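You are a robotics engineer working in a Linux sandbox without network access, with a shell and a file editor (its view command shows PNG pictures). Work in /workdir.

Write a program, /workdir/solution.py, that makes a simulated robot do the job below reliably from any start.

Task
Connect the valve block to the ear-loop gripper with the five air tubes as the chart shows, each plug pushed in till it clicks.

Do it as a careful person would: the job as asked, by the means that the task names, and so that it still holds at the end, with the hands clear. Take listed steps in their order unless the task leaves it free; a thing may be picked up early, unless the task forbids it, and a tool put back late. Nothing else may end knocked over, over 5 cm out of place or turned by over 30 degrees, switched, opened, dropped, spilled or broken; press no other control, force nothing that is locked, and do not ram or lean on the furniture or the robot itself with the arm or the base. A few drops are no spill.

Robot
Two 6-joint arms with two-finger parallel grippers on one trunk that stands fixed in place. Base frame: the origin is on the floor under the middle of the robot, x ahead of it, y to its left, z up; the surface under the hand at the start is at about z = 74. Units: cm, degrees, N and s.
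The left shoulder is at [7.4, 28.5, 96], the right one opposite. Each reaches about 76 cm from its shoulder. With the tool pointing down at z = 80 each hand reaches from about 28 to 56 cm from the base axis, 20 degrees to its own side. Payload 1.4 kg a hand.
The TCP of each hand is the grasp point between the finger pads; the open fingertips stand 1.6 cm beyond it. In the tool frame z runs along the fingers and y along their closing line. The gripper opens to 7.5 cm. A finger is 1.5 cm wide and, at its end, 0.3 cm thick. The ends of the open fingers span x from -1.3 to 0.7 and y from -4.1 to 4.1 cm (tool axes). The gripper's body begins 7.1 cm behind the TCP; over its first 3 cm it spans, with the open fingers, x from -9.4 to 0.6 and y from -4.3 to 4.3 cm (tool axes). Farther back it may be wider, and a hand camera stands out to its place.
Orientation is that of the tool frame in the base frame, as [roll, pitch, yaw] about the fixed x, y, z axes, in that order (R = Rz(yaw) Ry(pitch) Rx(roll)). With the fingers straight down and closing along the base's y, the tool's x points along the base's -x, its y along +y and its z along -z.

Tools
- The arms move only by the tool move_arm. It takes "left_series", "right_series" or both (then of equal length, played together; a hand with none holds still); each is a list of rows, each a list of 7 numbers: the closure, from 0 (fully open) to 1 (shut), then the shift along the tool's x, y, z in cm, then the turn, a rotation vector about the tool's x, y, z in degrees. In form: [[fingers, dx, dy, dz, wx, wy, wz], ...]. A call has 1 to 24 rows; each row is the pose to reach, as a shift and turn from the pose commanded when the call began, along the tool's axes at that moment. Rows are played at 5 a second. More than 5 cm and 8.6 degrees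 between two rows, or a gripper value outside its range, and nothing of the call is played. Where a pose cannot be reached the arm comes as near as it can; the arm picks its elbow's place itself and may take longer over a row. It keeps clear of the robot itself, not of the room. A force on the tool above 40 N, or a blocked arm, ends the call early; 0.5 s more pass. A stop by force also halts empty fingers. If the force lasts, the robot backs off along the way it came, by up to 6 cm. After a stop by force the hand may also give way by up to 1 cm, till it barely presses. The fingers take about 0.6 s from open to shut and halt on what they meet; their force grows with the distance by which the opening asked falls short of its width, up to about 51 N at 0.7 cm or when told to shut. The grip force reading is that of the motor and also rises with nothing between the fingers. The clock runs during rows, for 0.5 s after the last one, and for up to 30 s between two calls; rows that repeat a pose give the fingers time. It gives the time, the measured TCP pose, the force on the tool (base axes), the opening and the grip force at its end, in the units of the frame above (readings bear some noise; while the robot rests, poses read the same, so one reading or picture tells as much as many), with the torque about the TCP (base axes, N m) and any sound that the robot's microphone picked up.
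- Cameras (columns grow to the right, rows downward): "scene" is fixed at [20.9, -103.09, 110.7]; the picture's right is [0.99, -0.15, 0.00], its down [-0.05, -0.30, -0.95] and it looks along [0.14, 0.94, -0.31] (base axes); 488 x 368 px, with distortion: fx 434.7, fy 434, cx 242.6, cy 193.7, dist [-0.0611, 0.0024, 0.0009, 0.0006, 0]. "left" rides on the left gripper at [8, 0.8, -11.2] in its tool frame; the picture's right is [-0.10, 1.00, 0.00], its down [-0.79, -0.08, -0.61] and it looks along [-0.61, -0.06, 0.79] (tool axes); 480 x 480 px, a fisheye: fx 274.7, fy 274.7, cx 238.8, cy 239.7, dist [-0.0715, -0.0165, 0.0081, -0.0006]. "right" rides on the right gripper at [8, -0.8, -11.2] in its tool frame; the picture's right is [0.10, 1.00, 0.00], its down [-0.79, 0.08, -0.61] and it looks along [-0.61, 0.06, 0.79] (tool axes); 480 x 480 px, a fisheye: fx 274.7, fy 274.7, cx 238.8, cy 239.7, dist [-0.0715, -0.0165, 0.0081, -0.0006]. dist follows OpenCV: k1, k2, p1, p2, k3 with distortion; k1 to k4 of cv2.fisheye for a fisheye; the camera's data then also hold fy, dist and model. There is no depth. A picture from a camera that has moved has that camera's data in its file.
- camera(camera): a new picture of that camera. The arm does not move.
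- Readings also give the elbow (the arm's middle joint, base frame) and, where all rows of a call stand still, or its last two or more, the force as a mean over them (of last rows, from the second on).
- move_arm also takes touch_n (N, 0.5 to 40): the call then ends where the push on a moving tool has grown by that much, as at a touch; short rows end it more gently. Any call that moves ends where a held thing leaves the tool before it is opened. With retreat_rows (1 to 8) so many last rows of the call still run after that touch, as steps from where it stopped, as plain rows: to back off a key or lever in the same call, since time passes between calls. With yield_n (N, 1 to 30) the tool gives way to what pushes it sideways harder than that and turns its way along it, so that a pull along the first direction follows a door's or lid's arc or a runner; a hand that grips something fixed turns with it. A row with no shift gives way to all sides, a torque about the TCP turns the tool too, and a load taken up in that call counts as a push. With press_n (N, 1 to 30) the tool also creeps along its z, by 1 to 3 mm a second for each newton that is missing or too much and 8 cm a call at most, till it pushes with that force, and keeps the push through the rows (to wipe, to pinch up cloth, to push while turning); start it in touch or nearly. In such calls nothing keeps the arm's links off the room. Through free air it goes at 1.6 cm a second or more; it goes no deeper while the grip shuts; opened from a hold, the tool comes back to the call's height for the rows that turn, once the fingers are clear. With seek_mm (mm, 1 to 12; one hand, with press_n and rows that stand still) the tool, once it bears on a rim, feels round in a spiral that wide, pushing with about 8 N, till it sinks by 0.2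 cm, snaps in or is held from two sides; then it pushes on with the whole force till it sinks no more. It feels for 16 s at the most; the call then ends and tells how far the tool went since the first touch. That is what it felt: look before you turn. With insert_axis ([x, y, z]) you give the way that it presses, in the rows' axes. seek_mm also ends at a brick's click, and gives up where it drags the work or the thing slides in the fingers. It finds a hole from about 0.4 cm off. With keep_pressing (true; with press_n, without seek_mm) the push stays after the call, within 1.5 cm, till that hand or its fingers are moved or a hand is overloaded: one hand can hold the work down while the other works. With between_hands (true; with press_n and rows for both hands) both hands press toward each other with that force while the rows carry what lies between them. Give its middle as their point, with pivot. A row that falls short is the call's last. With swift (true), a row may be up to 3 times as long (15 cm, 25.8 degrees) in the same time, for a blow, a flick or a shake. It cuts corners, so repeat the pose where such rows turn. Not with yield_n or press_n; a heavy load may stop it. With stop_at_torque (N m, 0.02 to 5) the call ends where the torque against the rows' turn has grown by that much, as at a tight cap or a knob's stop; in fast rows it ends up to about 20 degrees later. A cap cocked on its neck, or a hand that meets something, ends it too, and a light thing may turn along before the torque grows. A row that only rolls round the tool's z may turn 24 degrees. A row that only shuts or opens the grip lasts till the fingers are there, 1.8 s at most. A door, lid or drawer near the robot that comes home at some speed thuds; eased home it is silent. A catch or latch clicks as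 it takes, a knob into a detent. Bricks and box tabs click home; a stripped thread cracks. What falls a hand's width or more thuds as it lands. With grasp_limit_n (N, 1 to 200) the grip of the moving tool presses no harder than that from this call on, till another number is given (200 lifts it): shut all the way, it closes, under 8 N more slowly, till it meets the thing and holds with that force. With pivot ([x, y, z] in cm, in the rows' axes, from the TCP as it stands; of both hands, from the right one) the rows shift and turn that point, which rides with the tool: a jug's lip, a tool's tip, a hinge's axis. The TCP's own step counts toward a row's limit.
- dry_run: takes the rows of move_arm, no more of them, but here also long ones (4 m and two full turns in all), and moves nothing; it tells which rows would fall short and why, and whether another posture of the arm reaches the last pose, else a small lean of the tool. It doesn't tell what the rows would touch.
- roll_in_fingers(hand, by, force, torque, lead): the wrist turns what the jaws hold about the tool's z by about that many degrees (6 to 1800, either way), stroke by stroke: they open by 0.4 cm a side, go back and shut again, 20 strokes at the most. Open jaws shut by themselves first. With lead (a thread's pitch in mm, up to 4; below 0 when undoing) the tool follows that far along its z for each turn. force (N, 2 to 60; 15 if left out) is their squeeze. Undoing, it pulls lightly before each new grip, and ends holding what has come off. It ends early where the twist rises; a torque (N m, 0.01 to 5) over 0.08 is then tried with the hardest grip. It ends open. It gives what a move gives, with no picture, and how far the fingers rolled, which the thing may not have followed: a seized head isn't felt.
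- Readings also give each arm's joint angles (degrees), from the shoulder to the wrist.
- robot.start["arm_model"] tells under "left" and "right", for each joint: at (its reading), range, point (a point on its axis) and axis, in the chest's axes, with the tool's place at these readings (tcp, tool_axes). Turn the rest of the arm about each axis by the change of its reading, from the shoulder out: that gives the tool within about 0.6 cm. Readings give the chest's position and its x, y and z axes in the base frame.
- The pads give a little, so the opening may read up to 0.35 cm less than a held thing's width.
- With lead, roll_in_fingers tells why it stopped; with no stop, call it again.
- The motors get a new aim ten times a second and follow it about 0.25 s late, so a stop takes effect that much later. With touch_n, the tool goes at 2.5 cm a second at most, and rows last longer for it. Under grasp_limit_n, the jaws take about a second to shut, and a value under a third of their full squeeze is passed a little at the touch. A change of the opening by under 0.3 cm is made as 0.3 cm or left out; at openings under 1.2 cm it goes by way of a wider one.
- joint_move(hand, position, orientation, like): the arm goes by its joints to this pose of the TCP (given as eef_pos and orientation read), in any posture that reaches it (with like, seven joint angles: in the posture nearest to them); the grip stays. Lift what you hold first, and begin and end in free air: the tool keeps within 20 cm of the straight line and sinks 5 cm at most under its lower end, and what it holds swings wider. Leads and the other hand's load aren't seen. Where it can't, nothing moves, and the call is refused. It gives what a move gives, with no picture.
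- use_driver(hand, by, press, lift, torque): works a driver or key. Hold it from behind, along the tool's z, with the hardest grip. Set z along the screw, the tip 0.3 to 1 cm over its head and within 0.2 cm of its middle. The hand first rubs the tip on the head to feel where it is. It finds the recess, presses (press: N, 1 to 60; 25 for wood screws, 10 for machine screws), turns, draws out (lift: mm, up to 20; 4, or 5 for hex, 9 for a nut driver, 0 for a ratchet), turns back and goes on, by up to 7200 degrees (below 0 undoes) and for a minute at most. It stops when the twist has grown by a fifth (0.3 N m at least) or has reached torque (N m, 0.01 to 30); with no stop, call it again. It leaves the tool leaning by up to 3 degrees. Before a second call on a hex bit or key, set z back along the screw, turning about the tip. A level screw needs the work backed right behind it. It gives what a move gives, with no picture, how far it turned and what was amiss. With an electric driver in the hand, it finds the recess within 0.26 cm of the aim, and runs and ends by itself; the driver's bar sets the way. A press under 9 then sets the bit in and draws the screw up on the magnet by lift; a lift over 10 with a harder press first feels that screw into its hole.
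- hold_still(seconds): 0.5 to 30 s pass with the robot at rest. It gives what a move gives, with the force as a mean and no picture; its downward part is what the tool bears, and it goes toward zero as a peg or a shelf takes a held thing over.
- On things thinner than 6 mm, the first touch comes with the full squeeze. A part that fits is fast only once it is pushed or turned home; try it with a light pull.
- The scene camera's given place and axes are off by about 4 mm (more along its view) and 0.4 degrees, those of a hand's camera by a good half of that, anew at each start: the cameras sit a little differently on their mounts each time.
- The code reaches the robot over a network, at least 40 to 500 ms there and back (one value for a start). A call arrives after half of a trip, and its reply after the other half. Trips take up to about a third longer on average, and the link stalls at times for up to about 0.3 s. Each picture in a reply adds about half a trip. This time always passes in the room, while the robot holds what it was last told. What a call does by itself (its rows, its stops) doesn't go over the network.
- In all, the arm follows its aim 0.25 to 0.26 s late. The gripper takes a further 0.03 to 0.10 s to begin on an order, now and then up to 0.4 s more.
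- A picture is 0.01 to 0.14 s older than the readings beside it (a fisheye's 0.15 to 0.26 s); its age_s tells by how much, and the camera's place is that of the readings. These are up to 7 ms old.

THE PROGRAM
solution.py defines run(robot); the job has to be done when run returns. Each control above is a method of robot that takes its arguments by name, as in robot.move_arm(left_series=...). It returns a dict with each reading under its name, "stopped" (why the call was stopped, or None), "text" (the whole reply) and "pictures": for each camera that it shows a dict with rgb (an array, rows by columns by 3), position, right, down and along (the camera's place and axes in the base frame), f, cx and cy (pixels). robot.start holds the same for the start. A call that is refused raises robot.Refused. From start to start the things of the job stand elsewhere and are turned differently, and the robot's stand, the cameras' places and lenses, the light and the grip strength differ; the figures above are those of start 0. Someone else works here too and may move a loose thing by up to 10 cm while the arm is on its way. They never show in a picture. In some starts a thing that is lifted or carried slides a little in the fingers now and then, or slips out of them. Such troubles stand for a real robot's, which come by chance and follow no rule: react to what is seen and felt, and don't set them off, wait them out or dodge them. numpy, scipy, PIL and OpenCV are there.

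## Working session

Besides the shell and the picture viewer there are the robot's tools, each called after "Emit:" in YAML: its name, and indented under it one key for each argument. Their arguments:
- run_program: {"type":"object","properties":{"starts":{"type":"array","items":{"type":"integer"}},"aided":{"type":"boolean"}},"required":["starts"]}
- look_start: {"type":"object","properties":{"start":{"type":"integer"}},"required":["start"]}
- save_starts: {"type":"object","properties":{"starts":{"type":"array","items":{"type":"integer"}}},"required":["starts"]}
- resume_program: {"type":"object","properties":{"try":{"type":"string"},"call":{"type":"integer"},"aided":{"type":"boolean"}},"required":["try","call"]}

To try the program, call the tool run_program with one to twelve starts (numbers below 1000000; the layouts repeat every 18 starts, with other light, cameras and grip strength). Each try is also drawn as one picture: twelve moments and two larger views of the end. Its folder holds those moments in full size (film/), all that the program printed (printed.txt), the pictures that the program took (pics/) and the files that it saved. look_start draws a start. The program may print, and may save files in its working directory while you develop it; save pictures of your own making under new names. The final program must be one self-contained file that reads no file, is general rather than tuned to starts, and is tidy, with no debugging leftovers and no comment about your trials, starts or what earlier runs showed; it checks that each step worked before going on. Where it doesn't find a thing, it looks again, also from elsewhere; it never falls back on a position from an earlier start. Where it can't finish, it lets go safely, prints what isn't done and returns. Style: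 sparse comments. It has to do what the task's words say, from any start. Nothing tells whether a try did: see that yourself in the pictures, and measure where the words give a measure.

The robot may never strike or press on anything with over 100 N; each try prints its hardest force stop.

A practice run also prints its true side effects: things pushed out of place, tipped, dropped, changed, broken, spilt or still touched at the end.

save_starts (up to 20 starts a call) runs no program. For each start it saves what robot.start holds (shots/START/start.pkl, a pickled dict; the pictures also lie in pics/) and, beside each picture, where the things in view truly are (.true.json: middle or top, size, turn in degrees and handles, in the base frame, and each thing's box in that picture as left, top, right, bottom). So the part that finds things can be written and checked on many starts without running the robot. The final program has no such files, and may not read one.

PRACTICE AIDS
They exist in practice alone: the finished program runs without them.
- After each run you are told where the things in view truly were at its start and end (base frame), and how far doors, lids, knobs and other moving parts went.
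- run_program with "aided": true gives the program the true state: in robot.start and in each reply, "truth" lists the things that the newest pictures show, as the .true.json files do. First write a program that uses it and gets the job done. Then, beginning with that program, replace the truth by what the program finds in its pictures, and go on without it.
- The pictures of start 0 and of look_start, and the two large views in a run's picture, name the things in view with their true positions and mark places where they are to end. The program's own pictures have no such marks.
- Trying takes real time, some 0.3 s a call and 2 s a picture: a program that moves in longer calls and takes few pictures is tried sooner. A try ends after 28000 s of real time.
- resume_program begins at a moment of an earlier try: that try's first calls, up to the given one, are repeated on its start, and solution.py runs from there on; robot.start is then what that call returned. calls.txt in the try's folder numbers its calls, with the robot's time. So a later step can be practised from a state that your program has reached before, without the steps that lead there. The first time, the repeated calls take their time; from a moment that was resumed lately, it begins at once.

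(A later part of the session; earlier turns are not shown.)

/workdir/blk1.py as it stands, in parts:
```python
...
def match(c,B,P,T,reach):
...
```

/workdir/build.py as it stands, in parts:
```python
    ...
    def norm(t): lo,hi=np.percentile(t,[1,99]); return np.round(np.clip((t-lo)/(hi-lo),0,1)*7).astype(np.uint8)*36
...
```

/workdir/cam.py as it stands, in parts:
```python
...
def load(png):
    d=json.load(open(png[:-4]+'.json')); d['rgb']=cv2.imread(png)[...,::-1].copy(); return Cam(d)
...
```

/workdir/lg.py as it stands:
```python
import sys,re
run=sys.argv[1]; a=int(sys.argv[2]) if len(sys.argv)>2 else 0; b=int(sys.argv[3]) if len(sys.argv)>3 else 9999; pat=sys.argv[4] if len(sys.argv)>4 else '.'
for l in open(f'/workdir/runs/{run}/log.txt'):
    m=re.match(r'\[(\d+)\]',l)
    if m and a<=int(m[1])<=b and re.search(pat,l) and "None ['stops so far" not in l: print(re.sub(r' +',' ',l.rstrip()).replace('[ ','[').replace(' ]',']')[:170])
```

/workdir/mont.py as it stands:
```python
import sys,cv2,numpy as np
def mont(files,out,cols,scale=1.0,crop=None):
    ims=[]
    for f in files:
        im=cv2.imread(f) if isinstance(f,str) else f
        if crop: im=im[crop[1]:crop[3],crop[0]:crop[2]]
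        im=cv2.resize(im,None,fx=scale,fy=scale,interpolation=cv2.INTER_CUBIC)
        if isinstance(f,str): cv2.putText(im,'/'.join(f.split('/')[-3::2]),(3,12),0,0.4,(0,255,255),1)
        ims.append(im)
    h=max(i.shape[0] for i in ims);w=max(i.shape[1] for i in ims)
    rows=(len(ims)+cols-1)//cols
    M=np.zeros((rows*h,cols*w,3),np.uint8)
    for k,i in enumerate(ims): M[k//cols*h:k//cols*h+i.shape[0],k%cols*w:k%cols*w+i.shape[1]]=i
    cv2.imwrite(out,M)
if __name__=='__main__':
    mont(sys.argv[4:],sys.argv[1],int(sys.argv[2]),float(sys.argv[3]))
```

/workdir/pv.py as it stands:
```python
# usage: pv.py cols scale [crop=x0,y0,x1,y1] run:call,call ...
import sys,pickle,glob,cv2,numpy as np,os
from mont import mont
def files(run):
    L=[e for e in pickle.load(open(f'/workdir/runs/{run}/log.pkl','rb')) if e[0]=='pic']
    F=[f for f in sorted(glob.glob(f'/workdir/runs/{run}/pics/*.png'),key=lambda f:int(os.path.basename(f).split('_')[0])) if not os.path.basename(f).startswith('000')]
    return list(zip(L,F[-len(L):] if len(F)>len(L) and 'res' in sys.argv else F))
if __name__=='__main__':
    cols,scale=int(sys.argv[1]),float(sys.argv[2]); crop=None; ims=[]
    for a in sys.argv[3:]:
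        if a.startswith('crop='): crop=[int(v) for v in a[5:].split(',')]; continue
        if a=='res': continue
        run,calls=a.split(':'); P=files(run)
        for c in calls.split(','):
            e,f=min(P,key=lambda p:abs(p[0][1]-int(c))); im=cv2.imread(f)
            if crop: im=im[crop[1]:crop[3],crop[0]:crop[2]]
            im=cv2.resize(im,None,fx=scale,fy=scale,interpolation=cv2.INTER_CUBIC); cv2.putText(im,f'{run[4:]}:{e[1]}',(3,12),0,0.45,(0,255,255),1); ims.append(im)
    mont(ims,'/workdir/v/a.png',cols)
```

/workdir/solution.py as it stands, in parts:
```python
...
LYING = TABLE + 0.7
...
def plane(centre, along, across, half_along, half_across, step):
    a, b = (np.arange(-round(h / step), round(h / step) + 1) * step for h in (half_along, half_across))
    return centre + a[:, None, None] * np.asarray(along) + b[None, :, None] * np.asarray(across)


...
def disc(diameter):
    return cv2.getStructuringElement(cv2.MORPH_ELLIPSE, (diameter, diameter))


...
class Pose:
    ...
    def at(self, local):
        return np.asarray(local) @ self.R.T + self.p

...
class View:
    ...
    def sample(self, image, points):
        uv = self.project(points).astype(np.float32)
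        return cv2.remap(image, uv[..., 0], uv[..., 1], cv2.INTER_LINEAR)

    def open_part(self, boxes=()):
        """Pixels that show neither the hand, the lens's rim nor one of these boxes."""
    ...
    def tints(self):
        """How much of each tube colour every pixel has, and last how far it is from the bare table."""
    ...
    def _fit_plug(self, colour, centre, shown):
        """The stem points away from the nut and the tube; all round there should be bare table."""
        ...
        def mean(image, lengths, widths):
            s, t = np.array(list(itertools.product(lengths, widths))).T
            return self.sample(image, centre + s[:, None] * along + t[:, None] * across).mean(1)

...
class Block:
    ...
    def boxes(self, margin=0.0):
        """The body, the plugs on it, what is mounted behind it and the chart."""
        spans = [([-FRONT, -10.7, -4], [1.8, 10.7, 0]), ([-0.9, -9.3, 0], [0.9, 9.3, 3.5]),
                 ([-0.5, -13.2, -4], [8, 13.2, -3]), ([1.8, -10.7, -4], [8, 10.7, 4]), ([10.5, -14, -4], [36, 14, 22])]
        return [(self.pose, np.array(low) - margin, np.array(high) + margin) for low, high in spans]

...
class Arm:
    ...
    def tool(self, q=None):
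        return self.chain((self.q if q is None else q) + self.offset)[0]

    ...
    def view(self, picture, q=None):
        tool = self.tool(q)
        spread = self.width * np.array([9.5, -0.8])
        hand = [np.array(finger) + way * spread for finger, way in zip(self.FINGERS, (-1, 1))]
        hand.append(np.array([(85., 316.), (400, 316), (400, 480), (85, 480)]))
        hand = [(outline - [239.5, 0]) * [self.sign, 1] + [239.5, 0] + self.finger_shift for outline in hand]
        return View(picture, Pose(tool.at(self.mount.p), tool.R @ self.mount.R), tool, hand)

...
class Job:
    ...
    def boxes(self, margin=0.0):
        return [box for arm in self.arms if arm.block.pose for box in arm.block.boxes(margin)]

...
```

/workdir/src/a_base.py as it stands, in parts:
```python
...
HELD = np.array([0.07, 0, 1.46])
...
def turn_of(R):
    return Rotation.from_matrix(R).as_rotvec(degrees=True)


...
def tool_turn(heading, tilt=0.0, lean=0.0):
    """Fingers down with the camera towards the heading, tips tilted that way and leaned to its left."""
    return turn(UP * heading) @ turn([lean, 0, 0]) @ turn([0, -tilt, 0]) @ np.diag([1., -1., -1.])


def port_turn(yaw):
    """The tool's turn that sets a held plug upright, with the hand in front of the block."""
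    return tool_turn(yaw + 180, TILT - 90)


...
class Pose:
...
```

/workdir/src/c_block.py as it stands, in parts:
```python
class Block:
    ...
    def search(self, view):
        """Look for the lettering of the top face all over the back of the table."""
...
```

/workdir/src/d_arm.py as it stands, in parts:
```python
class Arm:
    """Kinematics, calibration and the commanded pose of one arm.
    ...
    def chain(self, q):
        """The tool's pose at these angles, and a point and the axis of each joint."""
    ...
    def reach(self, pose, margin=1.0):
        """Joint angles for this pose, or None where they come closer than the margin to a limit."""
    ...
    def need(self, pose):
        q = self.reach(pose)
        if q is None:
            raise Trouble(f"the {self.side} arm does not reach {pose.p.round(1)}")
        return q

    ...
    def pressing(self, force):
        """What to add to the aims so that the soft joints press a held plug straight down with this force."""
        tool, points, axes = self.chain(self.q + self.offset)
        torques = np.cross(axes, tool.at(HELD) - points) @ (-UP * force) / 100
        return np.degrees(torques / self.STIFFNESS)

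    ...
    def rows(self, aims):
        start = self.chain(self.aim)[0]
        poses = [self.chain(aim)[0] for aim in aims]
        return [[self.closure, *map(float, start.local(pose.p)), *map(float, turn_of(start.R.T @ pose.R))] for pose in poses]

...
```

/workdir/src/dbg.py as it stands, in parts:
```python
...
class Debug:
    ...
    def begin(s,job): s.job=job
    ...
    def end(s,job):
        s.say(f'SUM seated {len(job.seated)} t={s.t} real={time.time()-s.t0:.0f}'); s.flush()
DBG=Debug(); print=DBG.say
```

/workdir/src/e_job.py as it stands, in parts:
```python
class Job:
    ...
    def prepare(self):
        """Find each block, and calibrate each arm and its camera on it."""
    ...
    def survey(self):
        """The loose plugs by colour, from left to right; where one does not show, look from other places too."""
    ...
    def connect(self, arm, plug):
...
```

```bash
cd /workdir && python3 lg.py 009_start1 0 9999 'push|reach|block' ; cat > x2.py <<'E'
def run(robot):
    job=Job(robot); DBG.begin(job)
    for arm in job.arms:
        q0=arm.q.copy()
        for x in (42.5,44,46,49):
            for y in (4,12,20,28,36,44):
                y=y*arm.sign if arm.sign<0 else 28-y
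                R=port_turn(0); pose=Pose(np.array([x,y,79.0])-R@HELD,R); q=arm.reach(pose)
                if q is None: print('SUM',arm.side,x,y,'no reach'); continue
                arm.q=q; aims=[q+arm.pressing(f) for f in (0,10,14,17,20,22,24,26)]
                mid=arm.need(Pose(np.array([x,y,90.]),tool_turn(180,-25)))
                r=robot.dry_run(**{arm.side+'_series':arm.rows([mid]+aims)})
                print(arm.side,x,y,q.round(0),(aims[-1]-q).round(0),r['text'][:600].replace('\n',' | '))
    DBG.end(job)
E
python3 build.py x2.py
```

```text
[2] left offsets [-0. 0. -0.02 -1.99 0.53 0.29] block [45.45 0.42 -2.69] res [0. 0. 0.06 0.04 0.09 0.]
[3] right offsets [0. -0.06 -0.05 -0.72 -3.83 1.2] block [45.6 -24.93 5.22] res [0. 0. 0.03 0.18 0.02 0.]
[5] left offsets [-0. 0.08 0.16 -1.46 1.42 2.52] block [45.48 0.67 -0.23] res [0.32 0.75 1.35 0.25 0.4 0.25]
[6] right offsets [-0. -0. 0.14 -0.92 -2.16 5.27] block [45.47 -25.53 0.57] res [0.09 0.04 2.28 0.17 0.52 0.44]
[8] left offsets [-0. 0.13 0.26 -1.81 1.33 2.18] block [45.52 0.58 -0.65] res [0.48 0.85 1.09 0.2 0.3 0.49]
[9] right offsets [0. 0.1 0.16 -1.1 -2.6 5.05] block [45.5 -25.37 0.95] res [0.01 0.46 2.13 0.7 0.47 0.43]
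[9] left offsets [-0. 0.09 0.21 -1.74 1.31 2.12] block [45.28 0.51 -0.7] res [0.31 1.14 0.86 0.18 0.25 0.48]
[9] right offsets [-0. 0.09 0.31 -1.22 -2.71 4.91] block [44.83 -25.33 1.11] res [0.13 0.5 1.01 0.75 0.51 0.45]
[28] push 15 heard: snap [-0.45 0.14 -0.58]
[66] push 15 heard: snap [-0.91 0.26 -0.62]
[91] push 15 heard: snap [-0.66 0.02 -0.68]
[114] push 15 heard: snap [-0.33 0.2 -0.55]
[137] push 15 [-0.67 0.03 -0.27]
[138] push 21 heard: snap [-0.96 0.11 -1.01]
[161] push 15 heard: snap [-0.4 0.31 -0.62]
[199] push 15 heard: snap [-0.6 0.36 -0.69]
[222] push 15 heard: snap [-0.48 0.33 -0.4]
[245] push 15 heard: snap [-0.33 0.35 -0.1]
[268] push 15 heard: snap [-0.48 0.33 -0.72]
55245 6434
```

Emit:
run_program:
  starts: [0]
  aided: true

```text
start 0: the program crashed; ended at 1 s after 5 calls; force stops 0; side effects: none; picture: runs/011_start0/film.png
truly, at the start (base frame, cm): blue air tube middle [29.8, -10.8, 74.3]; blue plug middle [31.1, 17.9, 74.7], turned -3.0 degrees; blue plug middle [28.6, -39.6, 74.7], turned -4.0 degrees; red air tube middle [37.6, -7.2, 74.3]; red plug middle [40.7, 21.5, 74.7], turned -6.0 degrees; red plug middle [34.6, -35.8, 74.7], turned -6.0 degrees; yellow air tube middle [26.9, -24.8, 74.3]; yellow plug middle [24.7, 4.0, 74.7], turned 5.0 degrees; yellow plug middle [29.2, -53.5, 74.7], turned 4.0 degrees; green air tube middle [40.7, -19.3, 74.3]; green plug middle [42.1, 9.4, 74.7], turned -7.0 degrees; green plug middle [41.0, -48.1, 74.7], turned 1.0 degrees; black air tube middle [39.1, -25.6, 74.3]; black plug middle [39.7, 3.2, 74.7], turned -4.0 degrees; black plug middle [39.3, -54.4, 74.7], turned 0.0 degrees
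truly, at the end (base frame, cm): blue air tube middle [29.8, -10.8, 74.3]; blue plug middle [31.1, 17.9, 74.7], turned -3.0 degrees; blue plug middle [28.6, -39.6, 74.7], turned -4.0 degrees; red air tube middle [37.6, -7.2, 74.3]; red plug middle [40.7, 21.5, 74.7], turned -6.0 degrees; red plug middle [34.6, -35.8, 74.7], turned -6.0 degrees; yellow air tube middle [26.9, -24.8, 74.3]; yellow plug middle [24.7, 4.0, 74.7], turned 5.0 degrees; yellow plug middle [29.2, -53.5, 74.7], turned 4.0 degrees; green air tube middle [40.7, -19.3, 74.3]; green plug middle [42.1, 9.4, 74.7], turned -7.0 degrees; green plug middle [41.0, -48.1, 74.7], turned 1.0 degrees; black air tube middle [39.1, -25.6, 74.3]; black plug middle [39.7, 3.2, 74.7], turned -4.0 degrees; black plug middle [39.3, -54.4, 74.7], turned 0.0 degrees
Traceback (most recent call last):
  File "solution.py", line 1053, in run
    mid=arm.need(Pose(np.array([x,y,90.]),tool_turn(180,-25)))
  File "solution.py", line 425, in need
    raise Trouble(f"the {self.side} arm does not reach {pose.p.round(1)}")
<run_path>.Trouble: the left arm does not reach [ 42.5 -16.   90. ]
```

```bash
cd /workdir && sed -i "/mid=arm.need/d; s/\[mid\]+aims/aims/" x2.py && python3 build.py x2.py
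```

```text
55164 6434
```

Emit:
run_program:
  starts: [0]
  aided: true

```text
start 0: the program ran to its end; ended at 8 s after 48 calls; force stops 0; side effects: none; picture: runs/012_start0/film.png
truly, at the start (base frame, cm): blue air tube middle [29.8, -10.8, 74.3]; blue plug middle [31.1, 17.9, 74.7], turned -3.0 degrees; blue plug middle [28.6, -39.6, 74.7], turned -4.0 degrees; red air tube middle [37.6, -7.2, 74.3]; red plug middle [40.7, 21.5, 74.7], turned -6.0 degrees; red plug middle [34.6, -35.8, 74.7], turned -6.0 degrees; yellow air tube middle [26.9, -24.8, 74.3]; yellow plug middle [24.7, 4.0, 74.7], turned 5.0 degrees; yellow plug middle [29.2, -53.5, 74.7], turned 4.0 degrees; green air tube middle [40.7, -19.3, 74.3]; green plug middle [42.1, 9.4, 74.7], turned -7.0 degrees; green plug middle [41.0, -48.1, 74.7], turned 1.0 degrees; black air tube middle [39.1, -25.6, 74.3]; black plug middle [39.7, 3.2, 74.7], turned -4.0 degrees; black plug middle [39.3, -54.4, 74.7], turned 0.0 degrees
truly, at the end (base frame, cm): blue air tube middle [29.8, -10.8, 74.3]; blue plug middle [31.1, 17.9, 74.7], turned -3.0 degrees; blue plug middle [28.6, -39.6, 74.7], turned -4.0 degrees; red air tube middle [37.6, -7.2, 74.3]; red plug middle [40.7, 21.5, 74.7], turned -6.0 degrees; red plug middle [34.6, -35.8, 74.7], turned -6.0 degrees; yellow air tube middle [26.9, -24.8, 74.3]; yellow plug middle [24.7, 4.0, 74.7], turned 5.0 degrees; yellow plug middle [29.2, -53.5, 74.7], turned 4.0 degrees; green air tube middle [40.7, -19.3, 74.3]; green plug middle [42.1, 9.4, 74.7], turned -7.0 degrees; green plug middle [41.0, -48.1, 74.7], turned 1.0 degrees; black air tube middle [39.1, -25.6, 74.3]; black plug middle [39.7, 3.2, 74.7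], turned -4.0 degrees; black plug middle [39.3, -54.4, 74.7], turned 0.0 degrees
[0] SUM seated 0 t=0 real=8
```

```bash
cd /workdir && cut -c1-330 runs/012_start0/log.txt | sed 's/  */ /g' | head -60
```

```text
[0] left 42.5 24 [ 14. 18. 155. -48. 101. 8.] [ 0. 8. 6. 32. -3. 0.] left hand would fall short: row 4, 5, 6, 7, 8 (row 4: the arm would meet the robot's body; short by 1.9 cm and 4.0 degrees; no clear posture reaches the last pose from here)
[0] left 42.5 16 [ 30. 21. 147. -40. 114. 18.] [ 0. 8. 6. 29. -7. 0.] left hand would fall short: row 5, 6, 7, 8 (row 5: the arm would meet the robot's body; short by 2.5 cm and 5.0 degrees; no clear posture reaches the last pose from here; it does with the tool turned by [5.0, 29.0, 7.0] degrees about the base axes)
[0] left 42.5 8 [ 42. 27. 135. -28. 123. 27.] [ 0. 9. 6. 26. -10. 0.] left hand would fall short: row 6, 7, 8 (row 6: the arm would meet the robot's body; short by 1.1 cm and 2.0 degrees; no clear posture reaches the last pose from here; it does with the tool turned by [8.0, -13.0, 0.0] degrees about the base axes)
[0] left 42.5 0 [ 51. 35. 118. -15. 130. 35.] [ 0. 10. 6. 23. -13. 0.] every row is in reach
[0] left 42.5 -8 [ 57. 45. 97. 0. 134. 42.] [ 0. 11. 7. 20. -15. 0.] every row is in reach
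[0] left 42.5 -16 [ 62. 60. 68. 19. 136. 47.] [ 0. 12. 7. 18. -16. 0.] every row is in reach
[0] left 44 24 [ 13. 20. 152. -46. 101. 8.] [ 0. 8. 6. 32. -3. 0.] left hand would fall short: row 5, 6, 7, 8 (row 5: the arm would meet the robot's body; short by 2.6 cm and 5.0 degrees; no clear posture reaches the last pose from here; it does with the tool turned by [2.0, 30.0, 3.0] degrees about the base axes)
[0] left 44 16 [ 29. 23. 144. -39. 113. 17.] [ 0. 8. 6. 30. -7. 0.] left hand would fall short: row 5, 6, 7, 8 (row 5: the arm would meet the robot's body; short by 0.6 cm and 1.0 degrees; no clear posture reaches the last pose from here; it does with the tool turned by [-17.0, 25.0, 1.0] degrees about the base axes)
[0] left 44 8 [ 40. 29. 132. -28. 122. 26.] [ 0. 9. 6. 27. -10. 0.] left hand would fall short: row 7, 8 (row 7: the arm would meet the robot's body; short by 0.5 cm and 1.0 degrees; no clear posture reaches the last pose from here; it does with the tool turned by [3.0, 14.0, 5.0] degrees about the base axes)
[0] left 44 0 [ 49. 36. 116. -15. 128. 34.] [ 0. 10. 7. 23. -12. 0.] every row is in reach
[0] left 44 -8 [ 56. 47. 94. 0. 133. 40.] [ 0. 11. 7. 21. -14. 0.] every row is in reach
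[0] left 44 -16 [ 61. 61. 65. 19. 136. 46.] [ 0. 13. 7. 18. -16. 0.] every row is in reach
[0] left 46 24 [ 12. 23. 147. -44. 100. 7.] [ 0. 9. 6. 32. -3. 0.] left hand would fall short: row 6, 7, 8 (row 6: the arm would meet the robot's body; short by 1.8 cm and 4.0 degrees; no clear posture reaches the last pose from here; it does with the tool turned by [-19.0, 23.0, -1.0] degrees about the base axes)
[0] left 46 16 [ 27. 26. 140. -38. 112. 16.] [ 0. 9. 6. 30. -6. 0.] left hand would fall short: row 7, 8 (row 7: the arm would meet the robot's body; short by 1.5 cm and 3.0 degrees; no clear posture reaches the last pose from here; it does with the tool turned by [2.0, 14.0, 3.0] degrees about the base axes)
[0] left 46 8 [ 38. 31. 128. -27. 121. 24.] [ 0. 10. 7. 27. -9. 0.] every row is in reach
[0] left 46 0 [ 47. 38. 112. -15. 127. 32.] [ 0. 10. 7. 24. -12. 0.] every row is in reach
[0] left 46 -8 [ 54. 49. 91. 0. 131. 38.] [ 0. 12. 7. 22. -14. 0.] every row is in reach
[0] left 46 -16 [ 59. 64. 60. 20. 135. 44.] [ 0. 13. 8. 19. -15. 0.] every row is in reach
[0] left 49 24 [ 11. 26. 140. -41. 99. 6.] [ 0. 9. 7. 32. -2. 0.] left hand would fall short: row 8 (row 8: the arm would meet the robot's body; short by 1.9 cm and 4.0 degrees; no clear posture reaches the last pose from here; it does with the tool turned by [-10.0, 11.0, 0.0] degrees about the base axes)
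[0] left 49 16 [ 24. 29. 133. -35. 110. 15.] [ 0. 10. 7. 31. -6. 0.] every row is in reach
[0] left 49 8 [ 36. 34. 122. -25. 118. 22.] [ 0. 10. 7. 28. -8. 0.] every row is in reach
[0] left 49 0 [ 44. 42. 106. -13. 125. 29.] [ 0. 11. 7. 25. -11. 0.] every row is in reach
[0] left 49 -8 [ 51. 52. 85. 1. 130. 35.] [ 0. 12. 8. 23. -13. 0.] every row is in reach
[0] left 49 -16 [ 56. 68. 52. 22. 133. 41.] [ 0. 13. 8. 21. -14. 0.] every row is in reach
[0] right 42.5 -4 [ 47. 31. 127. -22. 127. 32.] [ 0. 9. 6. 24. -12. -0.] right hand would fall short: row 1, 2, 3, 4, 5, 6, 7, 8 (row 1: the arm would meet the other arm; short by 9.9 cm and 16.0 degrees; no clear posture reaches the last pose from here; it does with the tool turned by [12.0, -7.0, 6.0] degrees about th
[0] right 42.5 -12 [ 37. 24. 142. -34. 119. 23.] [ 0. 8. 6. 28. -9. -0.] right hand would fall short: row 5, 6, 7, 8 (row 5: the arm would meet the robot's body; short by 1.2 cm and 2.0 degrees; no clear posture reaches the last pose from here; it does with the tool turned by [-8.0, -13.0, 0.0] degrees about the base axes)
[0] right 42.5 -20 [ 22. 20. 152. -45. 108. 13.] [ 0. 8. 6. 31. -5. -0.] right hand would fall short: row 4, 5, 6, 7, 8 (row 4: the arm would meet the robot's body; short by 1.2 cm and 2.0 degrees; no clear posture reaches the last pose from here; it does with the tool turned by [-4.0, 29.0, -6.0] degrees about the base axes
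[0] right 42.5 -28 [ 5. 18. 157. -50. 94. 3.] [ 0. 8. 6. 33. -1. -0.] right hand would fall short: row 4, 5, 6, 7, 8 (row 4: the arm would meet the robot's body; short by 2.3 cm and 5.0 degrees; no clear posture reaches the last pose from here)
[0] right 42.5 -36 [-14. 18. 155. -48. 79. -8.] [ 0. 8. 6. 32. 3. -0.] right hand would fall short: row 4, 5, 6, 7, 8 (row 4: the arm would meet the robot's body; short by 2.0 cm and 4.0 degrees; no clear posture reaches the last pose from here)
[0] right 42.5 -44 [-30. 21. 147. -40. 66. -18.] [ 0. 8. 6. 29. 7. -0.] right hand would fall short: row 5, 6, 7, 8 (row 5: the arm would meet the robot's body; short by 2.5 cm and 5.0 degrees; no clear posture reaches the last pose from here; it does with the tool turned by [5.0, 29.0, 7.0] degrees about the base axes)
[0] right 44 -4 [ 45. 32. 124. -22. 126. 30.] [ 0. 10. 6. 25. -11. -0.] right hand would fall short: row 1, 2, 3, 4, 5, 6, 7, 8 (row 1: the arm would meet the other arm; short by 9.7 cm and 15.0 degrees; another posture of the arm reaches the last pose)
[0] right 44 -12 [ 35. 26. 139. -34. 118. 22.] [ 0. 9. 6. 28. -8. -0.] right hand would fall short: row 6, 7, 8 (row 6: the arm would meet the robot's body; short by 0.7 cm and 1.0 degrees; no clear posture reaches the last pose from here; it does with the tool turned by [12.0, -8.0, 5.0] degrees about the base axes)
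[0] right 44 -20 [ 21. 21. 149. -43. 107. 13.] [ 0. 8. 6. 31. -5. -0.] right hand would fall short: row 5, 6, 7, 8 (row 5: the arm would meet the robot's body; short by 1.9 cm and 4.0 degrees; no clear posture reaches the last pose from here; it does with the tool turned by [-4.0, 29.0, -5.0] degrees about the base axes)
[0] right 44 -28 [ 4. 20. 153. -48. 94. 3.] [ 0. 8. 6. 33. -1. -0.] right hand would fall short: row 4, 5, 6, 7, 8 (row 4: the arm would meet the robot's body; short by 0.5 cm and 1.0 degrees; no clear posture reaches the last pose from here; it does with the tool turned by [-1.0, 30.0, -1.0] degrees about the base axes)
[0] right 44 -36 [-13. 20. 152. -46. 79. -8.] [ 0. 8. 6. 32. 3. -0.] right hand would fall short: row 5, 6, 7, 8 (row 5: the arm would meet the robot's body; short by 2.6 cm and 5.0 degrees; no clear posture reaches the last pose from here; it does with the tool turned by [2.0, 30.0, 3.0] degrees about the base axes)
[0] right 44 -44 [-29. 23. 144. -39. 67. -17.] [ 0. 8. 6. 30. 7. -0.] right hand would fall short: row 5, 6, 7, 8 (row 5: the arm would meet the robot's body; short by 0.6 cm and 1.0 degrees; no clear posture reaches the last pose from here; it does with the tool turned by [9.0, -12.0, 0.0] degrees about the base axes)
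[0] right 46 -4 [ 43. 34. 121. -21. 124. 28.] [ 0. 10. 7. 26. -10. -0.] right hand would fall short: row 1, 2, 3, 4, 5, 6, 7, 8 (row 1: the arm would meet the other arm; short by 9.0 cm and 13.0 degrees; another posture of the arm reaches the last pose)
[0] right 46 -12 [ 33. 28. 135. -33. 116. 20.] [ 0. 9. 6. 29. -8. -0.] right hand would fall short: row 8 (row 8: the arm would meet the robot's body; short by 1.7 cm and 3.0 degrees; no clear posture reaches the last pose from here; it does with the tool turned by [-2.0, 14.0, -4.0] degrees about the base axes)
[0] right 46 -20 [ 20. 24. 144. -41. 106. 12.] [ 0. 9. 6. 31. -4. -0.] right hand would fall short: row 6, 7, 8 (row 6: the arm would meet the robot's body; short by 0.9 cm and 2.0 degrees; no clear posture reaches the last pose from here; it does with the tool turned by [-23.0, 18.0, -7.0] degrees about the base axes)
[0] right 46 -28 [ 4. 22. 149. -46. 93. 2.] [ 0. 8. 6. 33. -1. -0.] right hand would fall short: row 5, 6, 7, 8 (row 5: the arm would meet the robot's body; short by 0.6 cm and 1.0 degrees; no clear posture reaches the last pose from here; it does with the tool turned by [-22.0, 21.0, -4.0] degrees about the base axes)
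[0] right 46 -36 [-12. 23. 147. -44. 80. -7.] [ 0. 9. 6. 32. 3. -0.] right hand would fall short: row 6, 7, 8 (row 6: the arm would meet the robot's body; short by 1.9 cm and 4.0 degrees; no clear posture reaches the last pose from here; it does with the tool turned by [-19.0, 23.0, -1.0] degrees about the base axes)
[0] right 46 -44 [-27. 25. 140. -37. 68. -16.] [ 0. 9. 6. 30. 6. -0.] right hand would fall short: row 7, 8 (row 7: the arm would meet the robot's body; short by 1.5 cm and 3.0 degrees; no clear posture reaches the last pose from here; it does with the tool turned by [2.0, 14.0, 3.0] degrees about the base axes)
[0] right 49 -4 [ 40. 38. 115. -20. 122. 26.] [ 0. 11. 7. 27. -10. -0.] right hand would fall short: row 1, 2, 3, 4, 5, 6, 7, 8 (row 1: the arm would meet the other arm; short by 6.5 cm and 9.0 degrees; another posture of the arm reaches the last pose)
[0] right 49 -12 [ 30. 31. 128. -31. 114. 19.] [ 0. 10. 7. 29. -7. -0.] every row is in reach
[0] right 49 -20 [ 18. 27. 137. -38. 105. 11.] [ 0. 9. 7. 32. -4. -0.] right hand would fall short: row 8 (row 8: the arm would meet the robot's body; short by 1.1 cm and 2.0 degrees; no clear posture reaches the last pose from here; it does with the tool turned by [-12.0, 9.0, -3.0] degrees about the base axes)
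[0] right 49 -28 [ 4. 26. 141. -42. 93. 2.] [ 0. 9. 7. 33. -1. -0.] right hand would fall short: row 7, 8 (row 7: the arm would meet the robot's body; short by 0.6 cm and 1.0 degrees; no clear posture reaches the last pose from here; it does with the tool turned by [-11.0, 10.0, -2.0] degrees about the base axes)
[0] right 49 -36 [-11. 26. 140. -41. 81. -6.] [ 0. 9. 7. 32. 2. -0.] right hand would fall short: row 8 (row 8: the arm would meet the robot's body; short by 2.1 cm and 4.0 degrees; no clear posture reaches the last pose from here; it does with the tool turned by [-10.0, 11.0, 0.0] degrees about the base axes)
[0] right 49 -44 [-24. 29. 133. -35. 70. -15.] [ 0. 10. 7. 31. 6. -0.] every row is in reach
[0] SUM seated 0 t=0 real=8
```

```bash
cd /workdir && cat > x2.py <<'E'
_play=play
def play(robot,plans,pace=1.0,hold=0):
    h=_play(robot,plans,pace,hold)
    if pace==0.5 and hold==2 and 'snap' in h:
        arm=list(plans)[0]; home=arm.q.copy()+arm.sag; home=arm.aim-arm.pressing(DBG.f)
        for f in range(21,34):
            aim=home+arm.pressing(f); q=arm.q.copy()
            print('f',f,'gap',aim-q,'tcp',np.linalg.norm(arm.chain(aim)[0].p-arm.chain(q)[0].p).round(1),np.linalg.norm(turn_of(arm.chain(aim)[0].R.T@arm.chain(q)[0].R)).round(1))
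            try: _play(robot,{arm:[aim]},0.5,5); print('     ',DBG.last[arm.side+'_mean force'] if arm.side+'_mean force' in DBG.last else DBG.last[arm.side+'_contact_force'])
            except Trouble: break
    return h
_pr=Arm.pressing
def pr(self,f):
    if f in (15,21) and getattr(DBG,'lock',0)==0: DBG.f=f
    return _pr(self,f)
Arm.pressing=pr
def run(robot):
    job=Job(robot); DBG.begin(job)
    job.prepare(); loose=job.survey()
    for arm in job.arms:
        q0=arm.q.copy()
        for x in (43,46):
            for y in ((0,8,16) if arm.sign>0 else (-20,-28,-36,-44)):
                out=''
                for psi in (-45,-30,-15,0,15,30,45):
                    R=port_turn(psi); pose=Pose(np.array([x,y,79.0])-R@HELD,R); q=arm.reach(pose)
                    if q is None: out+=f' {psi}:--'; continue
                    F=(0,14,16,18,20,22,24,26,28)
                    arm.q=q; aims=[q+_pr(arm,f) for f in F]
                    t=robot.dry_run(**{arm.side+'_series':arm.rows(aims)})['text']
                    import re; m=re.search(r'short: row (\d+)',t)
                    out+=f' {psi}:{F[int(m[1])-1] if m else "ok"}({np.abs(aims[6]-q).max():.0f})'
                print('dry',arm.side,x,y,out)
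        arm.q=q0
    try:
        job.connect(job.arms[0],loose['black'][0]); loose=job.survey(); job.connect(job.arms[1],loose['red'][1])
    finally: DBG.end(job)
E
python3 build.py x2.py
```

```text
56364 6434
```

Emit:
run_program:
  starts: [2]
  aided: true

```text
start 2: the program ran to its end; ended at 117 s after 161 calls; force stops 0; side effects: none; picture: runs/013_start2/film.png
truly, at the start (base frame, cm): blue air tube middle [34.8, -15.1, 74.3]; blue plug middle [33.5, 13.7, 74.7], turned 3.0 degrees; blue plug middle [36.1, -43.9, 74.7], turned 3.0 degrees; red air tube middle [42.9, 1.6, 74.3]; red plug middle [43.4, 30.4, 74.7], turned -2.0 degrees; red plug middle [42.1, -27.1, 74.7], turned -8.0 degrees; yellow air tube middle [31.5, -5.1, 74.3]; yellow plug middle [32.1, 23.7, 74.7], turned -1.0 degrees; yellow plug middle [30.9, -33.9, 74.7], turned -1.0 degrees; green air tube middle [45.8, -7.7, 74.3]; green plug middle [45.9, 21.1, 74.7], turned 0.0 degrees; green plug middle [45.7, -36.5, 74.7], turned 0.0 degrees; black air tube middle [40.3, -11.4, 74.3]; black plug middle [39.9, 17.4, 74.7], turned 1.0 degrees; black plug middle [41.0, -40.2, 74.7], turned 2.0 degrees
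truly, at the end (base frame, cm): blue air tube middle [34.8, -15.1, 74.3]; blue plug middle [33.5, 13.7, 74.7], turned 3.0 degrees; blue plug middle [36.1, -43.9, 74.7], turned 3.0 degrees; red air tube middle [50.5, 6.5, 79.8]; red plug middle [42.5, 31.9, 74.8], turned 9.0 degrees; red plug middle [54.5, -13.1, 78.7], turned -151.0 degrees; yellow air tube middle [31.5, -5.1, 74.3]; yellow plug middle [32.1, 23.7, 74.7], turned -1.0 degrees; yellow plug middle [30.9, -33.9, 74.7], turned -1.0 degrees; green air tube middle [45.8, -7.7, 74.3]; green plug middle [46.0, 21.1, 74.8], turned 0.0 degrees; green plug middle [45.7, -36.5, 74.7], turned 0.0 degrees; black air tube middle [51.3, -20.5, 80.4]; black plug middle [54.5, -2.9, 78.7], turned 29.0 degrees; black plug middle [40.3, -44.3, 74.8], turned 162.0 degrees; tube chart middle [76.7, -3.3, 87.3], turned -93.0 degrees
[63] SUM seated 2 t=117.3 real=178
```

```bash
cd /workdir && python3 lg.py 013_start2 0 999 'dry|\] f |!!|push|\]  +\['
```

```text
[12] dry left 43 0 -45:28(30) -30:26(30) -15:26(27) 0:ok(21) 15:ok(17) 30:ok(20) 45:ok(20)
[12] dry left 43 8 -45:26(29) -30:22(30) -15:20(29) 0:22(24) 15:26(17) 30:ok(19) 45:ok(20)
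[12] dry left 43 16 -45:26(26) -30:20(30) -15:18(30) 0:18(27) 15:22(22) 30:28(16) 45:ok(20)
[12] dry left 46 0 -45:ok(30) -30:ok(30) -15:ok(27) 0:ok(22) 15:ok(16) 30:ok(20) 45:ok(20)
[12] dry left 46 8 -45:ok(29) -30:26(30) -15:26(29) 0:28(25) 15:ok(19) 30:ok(18) 45:ok(20)
[12] dry left 46 16 -45:ok(26) -30:24(30) -15:22(30) 0:24(28) 15:26(23) 30:ok(16) 45:ok(20)
[12] dry right 43 -20 -45:ok(19) -30:26(17) -15:20(24) 0:18(29) 15:18(30) 30:20(29) 45:26(24)
[12] dry right 43 -28 -45:ok(16) -30:22(22) -15:18(28) 0:16(30) 15:18(29) 30:22(25) 45:ok(18)
[12] dry right 43 -36 -45:26(21) -30:20(27) -15:16(30) 0:16(30) 15:18(26) 30:24(20) 45:ok(18)
[12] dry right 43 -44 -45:24(26) -30:18(30) -15:18(30) 0:18(27) 15:22(22) 30:ok(16) 45:ok(20)
[12] dry right 46 -20 -45:ok(19) -30:ok(18) -15:24(25) 0:22(29) 15:22(30) 30:24(29) 45:ok(24)
[12] dry right 46 -28 -45:ok(16) -30:26(23) -15:22(28) 0:20(30) 15:22(29) 30:26(25) 45:ok(19)
[12] dry right 46 -36 -45:ok(21) -30:24(27) -15:20(30) 0:20(30) 15:24(26) 30:ok(20) 45:ok(17)
[12] dry right 46 -44 -45:28(26) -30:24(30) -15:22(30) 0:24(28) 15:28(23) 30:ok(16) 45:ok(20)
[28] push 15 [-0.52 0.1 -0.36]
[29] !! None ['heard: snap']
[29] f 21 gap [-0.02 9.45 5.87 19.24 -7.15 -0.11] tcp 20.2 35.3
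[30] [1.11, -1.02, 22.44]
[30] f 22 gap [-0.02 9.92 6.17 20.19 -7.54 -0.1] tcp 21.2 37.1
[31] [0.75, -0.69, 22.51]
[31] f 23 gap [-0.09 10.04 6.29 21.26 -7.89 0.01] tcp 21.7 38.4
[32] [1.77, -1.94, 23.25]
[32] f 24 gap [-0. 10.36 6.44 22.19 -8.16 0.11] tcp 22.4 39.7
[33] !! stopped in row 6 (left hand): the arm was blocked; the commanded pose is now the measured one ['stopped in row 6 (left hand): the arm was blocked; the commanded p
[33] push 21 heard: snap [-0.05 0. -0.07]
[56] !! None ['heard: snap']
[56] f 21 gap [-0.26 8.29 5.74 23.51 -3.72 -0.33] tcp 20.4 37.8
[57] [2.52, 0.67, 20.32]
[57] f 22 gap [-0.28 8.03 5.82 24.09 -3.89 -0.27] tcp 20.4 38.2
[58] [3.94, 1.24, 21.35]
[58] f 23 gap [-0.34 8.36 6.08 25.09 -4.16 -0.27] tcp 21.2 39.8
[59] !! stopped in row 6 (right hand): the arm was blocked; the commanded pose is now the measured one ['stopped in row 6 (right hand): the arm was blocked; the commanded
[59] push 15 heard: snap [-0.11 0.19 -0.22]
```

```bash
cd /workdir && python3 build.py >/dev/null && cat > t7.py <<'E'
import pickle,re
from solution import *
from builtins import print
class R: start=pickle.load(open('shots/2/start.pkl','rb'))
J=Job(R)
def seg(p,a,b):
    t=np.clip((p-a)@(b-a)/((b-a)@(b-a)),0,1); return np.linalg.norm(p-a-t*(b-a)),t
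for l in open('runs/013_start2/log.txt'):
    m=re.match(r'\[\d+\] dry (\w+) (\d+) (-?\d+) (.*)',l)
    if not m: continue
    arm=J.arms[m[1]=='right']
    for psi,f in re.findall(r'(-?\d+):(\d+)\(',m[4]):
        if int(psi)%30: continue
        Rr=port_turn(float(psi)); q=arm.reach(Pose(np.array([float(m[2]),float(m[3]),79.0])-Rr@HELD,Rr)); arm.q=q
        a=q+arm.pressing(float(f)-1); tool,P,_=arm.chain(a); cam=tool.at([8,0,-11.2]); body=tool.at([0,0,-12])
        print(m[1][0],m[2],m[3],psi,f,'cam',cam.round(1),'upper',np.round(seg(cam,P[1],P[2]),1),'elbow',a[2].round(0),'wrist',P[3].round(1))
print(J.arms[0].limits,J.arms[0].points)
E
python3 t7.py
```

```text
l 43 0 -30 26 cam [17.2 18.7 77.3] upper [23.3  0. ] elbow 136.0 wrist [25.7 12.2 91.7]
l 43 8 -30 22 cam [18.  22.7 78. ] upper [21.7  0. ] elbow 147.0 wrist [25.2 18.4 93.7]
l 43 8 0 22 cam [17.9 15.7 77.1] upper [25.2  0. ] elbow 139.0 wrist [25.2 12.9 94. ]
l 43 16 -30 20 cam [18.3 27.2 78.3] upper [20.6  0. ] elbow 154.0 wrist [24.8 24.4 94.8]
l 43 16 0 18 cam [18.6 20.8 77.9] upper [22.6  0. ] elbow 150.0 wrist [24.3 19.6 95.2]
l 43 16 30 28 cam [18.6 13.  77.3] upper [26.8  0. ] elbow 134.0 wrist [28.  13.2 94.4]
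l 46 8 -30 26 cam [18.2 23.5 78. ] upper [21.6  0. ] elbow 142.0 wrist [27.5 18.4 92.3]
l 46 8 0 28 cam [17.2 17.5 77.1] upper [24.1  0. ] elbow 135.0 wrist [27.2 13.2 92. ]
l 46 16 -30 24 cam [18.6 27.7 78.3] upper [20.8  0. ] elbow 148.0 wrist [27.2 24.3 93.6]
l 46 16 0 24 cam [17.7 22.1 77.9] upper [21.8  0. ] elbow 146.0 wrist [26.4 19.7 93.7]
r 43 -20 -30 26 cam [ 18.5 -16.6  77.7] upper [24.6  0. ] elbow 141.0 wrist [ 27.2 -17.   95. ]
r 43 -20 0 18 cam [ 18.  -23.7  78.2] upper [21.2  0. ] elbow 155.0 wrist [ 23.8 -22.8  95.3]
r 43 -20 30 20 cam [ 18.2 -29.6  78.4] upper [20.4  0. ] elbow 155.0 wrist [ 24.7 -27.2  95.1]
r 43 -28 -30 22 cam [ 18.6 -22.7  78.2] upper [21.8  0. ] elbow 151.0 wrist [ 25.8 -23.9  95.5]
r 43 -28 0 16 cam [ 18.4 -28.7  78.5] upper [20.5  0. ] elbow 159.0 wrist [ 23.3 -28.6  95.6]
r 43 -28 30 22 cam [ 17.8 -34.5  78.4] upper [20.6  0. ] elbow 154.0 wrist [ 25.1 -33.   95.4]
r 43 -36 -30 20 cam [ 18.5 -28.   78.4] upper [20.6  0. ] elbow 156.0 wrist [ 24.9 -29.9  95.4]
r 43 -36 0 16 cam [ 18.7 -33.9  78.4] upper [21.  0.] elbow 158.0 wrist [ 23.5 -34.3  95.6]
r 43 -36 30 24 cam [ 18.5 -40.2  78. ] upper [22.9  0. ] elbow 147.0 wrist [ 26.5 -39.4  95.4]
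r 43 -44 -30 18 cam [ 19.5 -33.2  78.2] upper [21.5  0. ] elbow 153.0 wrist [ 25.  -35.7  95. ]
r 43 -44 0 18 cam [ 18.6 -39.2  77.9] upper [22.6  0. ] elbow 150.0 wrist [ 24.3 -40.4  95.2]
r 46 -20 0 22 cam [ 18.1 -24.3  78.1] upper [21.2  0. ] elbow 149.0 wrist [ 26.1 -22.7  94.2]
r 46 -20 30 24 cam [ 18.5 -29.8  78.3] upper [20.6  0. ] elbow 149.0 wrist [ 27.2 -27.2  93.9]
r 46 -28 -30 26 cam [ 18.9 -22.9  78. ] upper [22.1  0. ] elbow 146.0 wrist [ 28.2 -23.9  94.2]
r 46 -28 0 20 cam [ 18.6 -28.8  78.3] upper [20.7  0. ] elbow 153.0 wrist [ 25.8 -28.6  94.7]
r 46 -28 30 26 cam [ 18.2 -34.4  78.3] upper [20.9  0. ] elbow 149.0 wrist [ 27.6 -33.   94.1]
r 46 -36 -30 24 cam [ 18.8 -27.9  78.3] upper [20.9  0. ] elbow 150.0 wrist [ 27.4 -29.9  94.2]
r 46 -36 0 20 cam [ 18.9 -33.6  78.2] upper [21.1  0. ] elbow 152.0 wrist [ 26.  -34.3  94.6]
r 46 -44 -30 24 cam [ 18.6 -32.3  78.3] upper [20.8  0. ] elbow 148.0 wrist [ 27.2 -35.7  93.6]
r 46 -44 0 24 cam [ 17.7 -37.9  77.9] upper [21.8  0. ] elbow 146.0 wrist [ 26.4 -40.3  93.7]
[[-148.  173.]
 [ -88.  118.]
 [   2.  175.]
 [ -88.   88.]
 [   2.  178.]
 [-118.  118.]] [[  6.    30.01  91.94]
 [  7.42  28.6   96.03]
 [ 13.23  22.86 121.14]
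 [ 31.17   5.13 121.28]
 [ 34.02   2.32 113.91]
 [ 31.2    5.05 110.35]]
```

```bash
cd /workdir && cat > t7.py <<'E'
import pickle,re
from solution import *
from builtins import print
class R: start=pickle.load(open('shots/2/start.pkl','rb'))
J=Job(R)
for arm,x,y in ((1,43,-20),(1,43,-28),(1,43,-36),(1,46,-28),(1,54,-28),(0,43,22),(0,43,8),(0,54,0),(0,56,-10)):
    arm=J.arms[arm]; print(arm.side,x,y)
    for tilt in (35,50,60,70):
        out=''
        for psi in (-45,-30,-15,0,15,30,45):
            Rr=tool_turn(psi+180,tilt-90); q=arm.reach(Pose(np.array([x,y,79.0])-Rr@HELD,Rr))
            if q is None: out+='    -- '; continue
            arm.q=q; t0=arm.chain(q)[0]
            for f in np.arange(10,45,0.5):
                t=arm.chain(q+arm.pressing(f))[0]
                if t.at([8,0,-11.2])[0]<19.3: why='b'; break
                if np.linalg.norm(turn_of(t.R@t0.R.T))>37.5: why='r'; break
            out+=f' {f:5.1f}{why}'
        print('   ',tilt,out)
E
python3 t7.py
```

```text
right 43 -20
    35   34.0r  23.5b  17.5b  15.0b  15.0b  17.5b  23.0b
    50   39.5r  30.5b  23.5b  21.0b  21.0b  24.5b  29.0r
    60   44.5r  39.5r  34.0b  31.0b  32.0b  33.5r  35.5r
    70   44.5r  44.5r  44.5r  44.5r  44.5r  44.5r  44.5r
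right 43 -28
    35   29.5b  20.0b  15.5b  14.0b  15.0b  18.5b  26.5b
    50   34.5r  26.5b  21.5b  19.5b  21.0b  25.5b  32.5r
    60   41.0r  36.5r  32.0b  29.5b  31.5b  35.5r  39.0r
    70   44.5r  44.5r  44.5r  44.5r  44.5r  44.5r  44.5r
right 43 -36
    35   24.5b  18.0b  14.5b  14.0b  16.5b  21.5b  32.0r
    50   30.5r  25.0b  21.0b  20.0b  22.0b  28.5b  37.0r
    60   37.0r  34.5r  31.5b  30.0b  32.5b  38.0r  43.5r
    70   44.5r  44.5r  44.5r  44.5r  44.5r  44.5r  44.5r
right 46 -28
    35   28.5r  24.5b  20.0b  18.0b  19.0b  23.0b  26.5r
    50   33.5r  29.0r  26.5r  26.0b  26.0r  28.0r  31.5r
    60   39.5r  35.5r  33.0r  32.0r  32.5r  34.5r  37.5r
    70   44.5r  44.5r  44.5r  44.5r  44.5r  44.5r  44.5r
right 54 -28
    35   26.0r  22.5r  20.5r  19.5r  20.0r  21.5r  24.5r
    50   30.5r  27.0r  25.0r  24.5r  24.5r  26.0r  29.0r
    60   36.0r  32.5r  30.5r  30.0r  30.5r  32.0r  34.5r
    70   44.5r  42.5r  40.5r  40.0r  40.5r  42.0r  44.0r
left 43 22
    35   24.0b  17.5b  15.0b  14.5b  17.0b  22.5b  33.0r
    50   29.5r  24.5b  21.0b  20.5b  23.0b  29.5b  38.0r
    60   36.5r  34.0r  31.5b  30.5b  33.5b  39.0r  44.5r
    70   44.5r  44.5r  44.5r  44.5r  44.5r  44.5r  44.5r
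left 43 8
    35   21.0r  19.0b  17.5b  18.5b  21.5b  29.5b  39.5r
    50   26.0r  25.0r  24.0b  24.5b  28.5b  37.5r  44.5r
    60   32.0r  31.5r  32.0r  34.0r  37.5r  43.0r  44.5r
    70   43.0r  42.5r  43.0r  44.5r  44.5r  44.5r  44.5r
left 54 0
    35   19.0r  18.5r  19.0r  21.0r  23.5r  28.0r    -- 
    50   23.0r  23.0r  23.5r  25.0r  28.0r  32.5r    -- 
    60   28.0r  28.0r  28.5r  30.0r  32.5r  37.0r    -- 
    70   37.0r  36.5r  37.0r  38.5r    --     --     -- 
left 56 -10
    35   18.0r  18.0r  19.0r  20.5r    --     --     -- 
    50   22.0r  22.0r  22.5r    --     --     --     -- 
    60     --     --     --     --     --     --     -- 
    70     --     --     --     --     --     --     -- 
```

```bash
cd /workdir && python3 pv.py 4 1.0 crop=90,90,390,340 009_start0:285,287,289,299,220,228,317,319
```

```text
(no output)
```

View /workdir/v/a.png

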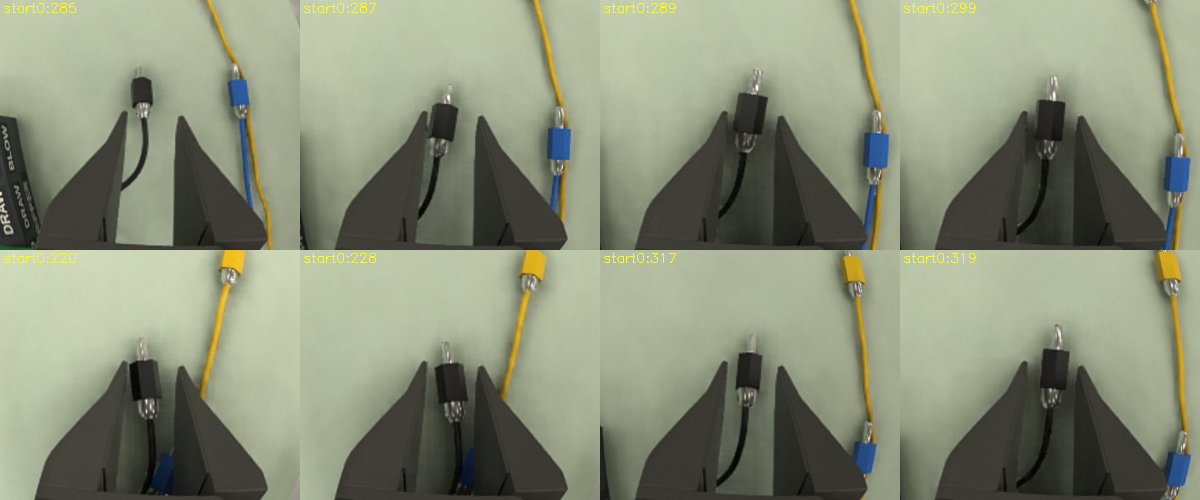

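```bash
cd /workdir && cat > off.py <<'E'
import pickle,json,glob,os,cv2,numpy as np
from solution import *
from builtins import print
from pv import files
def job_of(run,call=9999):
    s=int(run.split('start')[1])
    class R: start=pickle.load(open(f'/workdir/shots/{s%18}/start.pkl','rb'))
    J=Job(R); L=pickle.load(open(f'/workdir/runs/{run}/log.pkl','rb'))
    S=[e for e in L if e[0]=='state']; S=([e for e in S if e[1]<=call] or S[:1])[-1]; d=pickle.loads(S[2]); J.seated=d['seated']
    for a,s in zip(J.arms,d['arms']):
        for k,v in s.items():
            if k not in ('home','mount','block'): setattr(a,k,v)
        a.home,a.mount,a.block.pose=Pose(*s['home']),Pose(*s['mount']),Pose(*s['block'])
    return J
def view_of(J,e,f):
    arm=J.arms[e[2]=='right']; arm.q,arm.offset,arm.width=e[3],e[4],e[5]; arm.mount=Pose(*e[6]); arm.finger_shift=e[7]
    d=json.load(open(f[:-3]+'json')); d['rgb']=cv2.imread(f)[...,::-1]
    return arm,arm.view(d)
def get(run,call):
    J=job_of(run,call); e,f=min(files(run),key=lambda p:abs(p[0][1]-call)); return (J,)+view_of(J,e,f)+(e[8],)
E
python3 build.py >/dev/null; python3 - <<'E'
from off import *
from mont import mont
ims=[]
for c in (289,299,309,319):
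    J,arm,v,T=get('009_start0',c); p=v.tool.at(HELD)
    grid=plane(np.array([*p[:2],LYING]),[1,0,0],[0,1,0],4,4,0.1); sh=v.open_part(J.boxes(0.2))
    t=v.sample(v.tints()[4]*sh,grid); solid=cv2.morphologyEx(np.uint8(t>0.5),cv2.MORPH_OPEN,disc(11))
    n,lab,st,_=cv2.connectedComponentsWithStats(solid); print(c,st[1:],[round(v._fit_plug('black',grid[lab==k].mean(0),sh).score,2) for k in range(1,n)])
    for im in (v.sample(v.rgb,grid)[...,::-1],np.dstack([t*255]*3),np.dstack([solid*255]*3)): ims.append(cv2.resize(np.uint8(im),None,fx=2.5,fy=2.5))
mont(ims,'v/a.png',6)
E
```

```text
289 [[ 25  29  56  25 972]] [np.float32(0.0)]
299 [[ 28  29  53  25 934]] [np.float32(0.04)]
309 [[ 26  29  55  25 973]] [np.float32(0.09)]
319 [[ 54  27  27  24 555]
 [ 28  31  20  18 280]] [np.float32(0.0), np.float32(1.0)]
```

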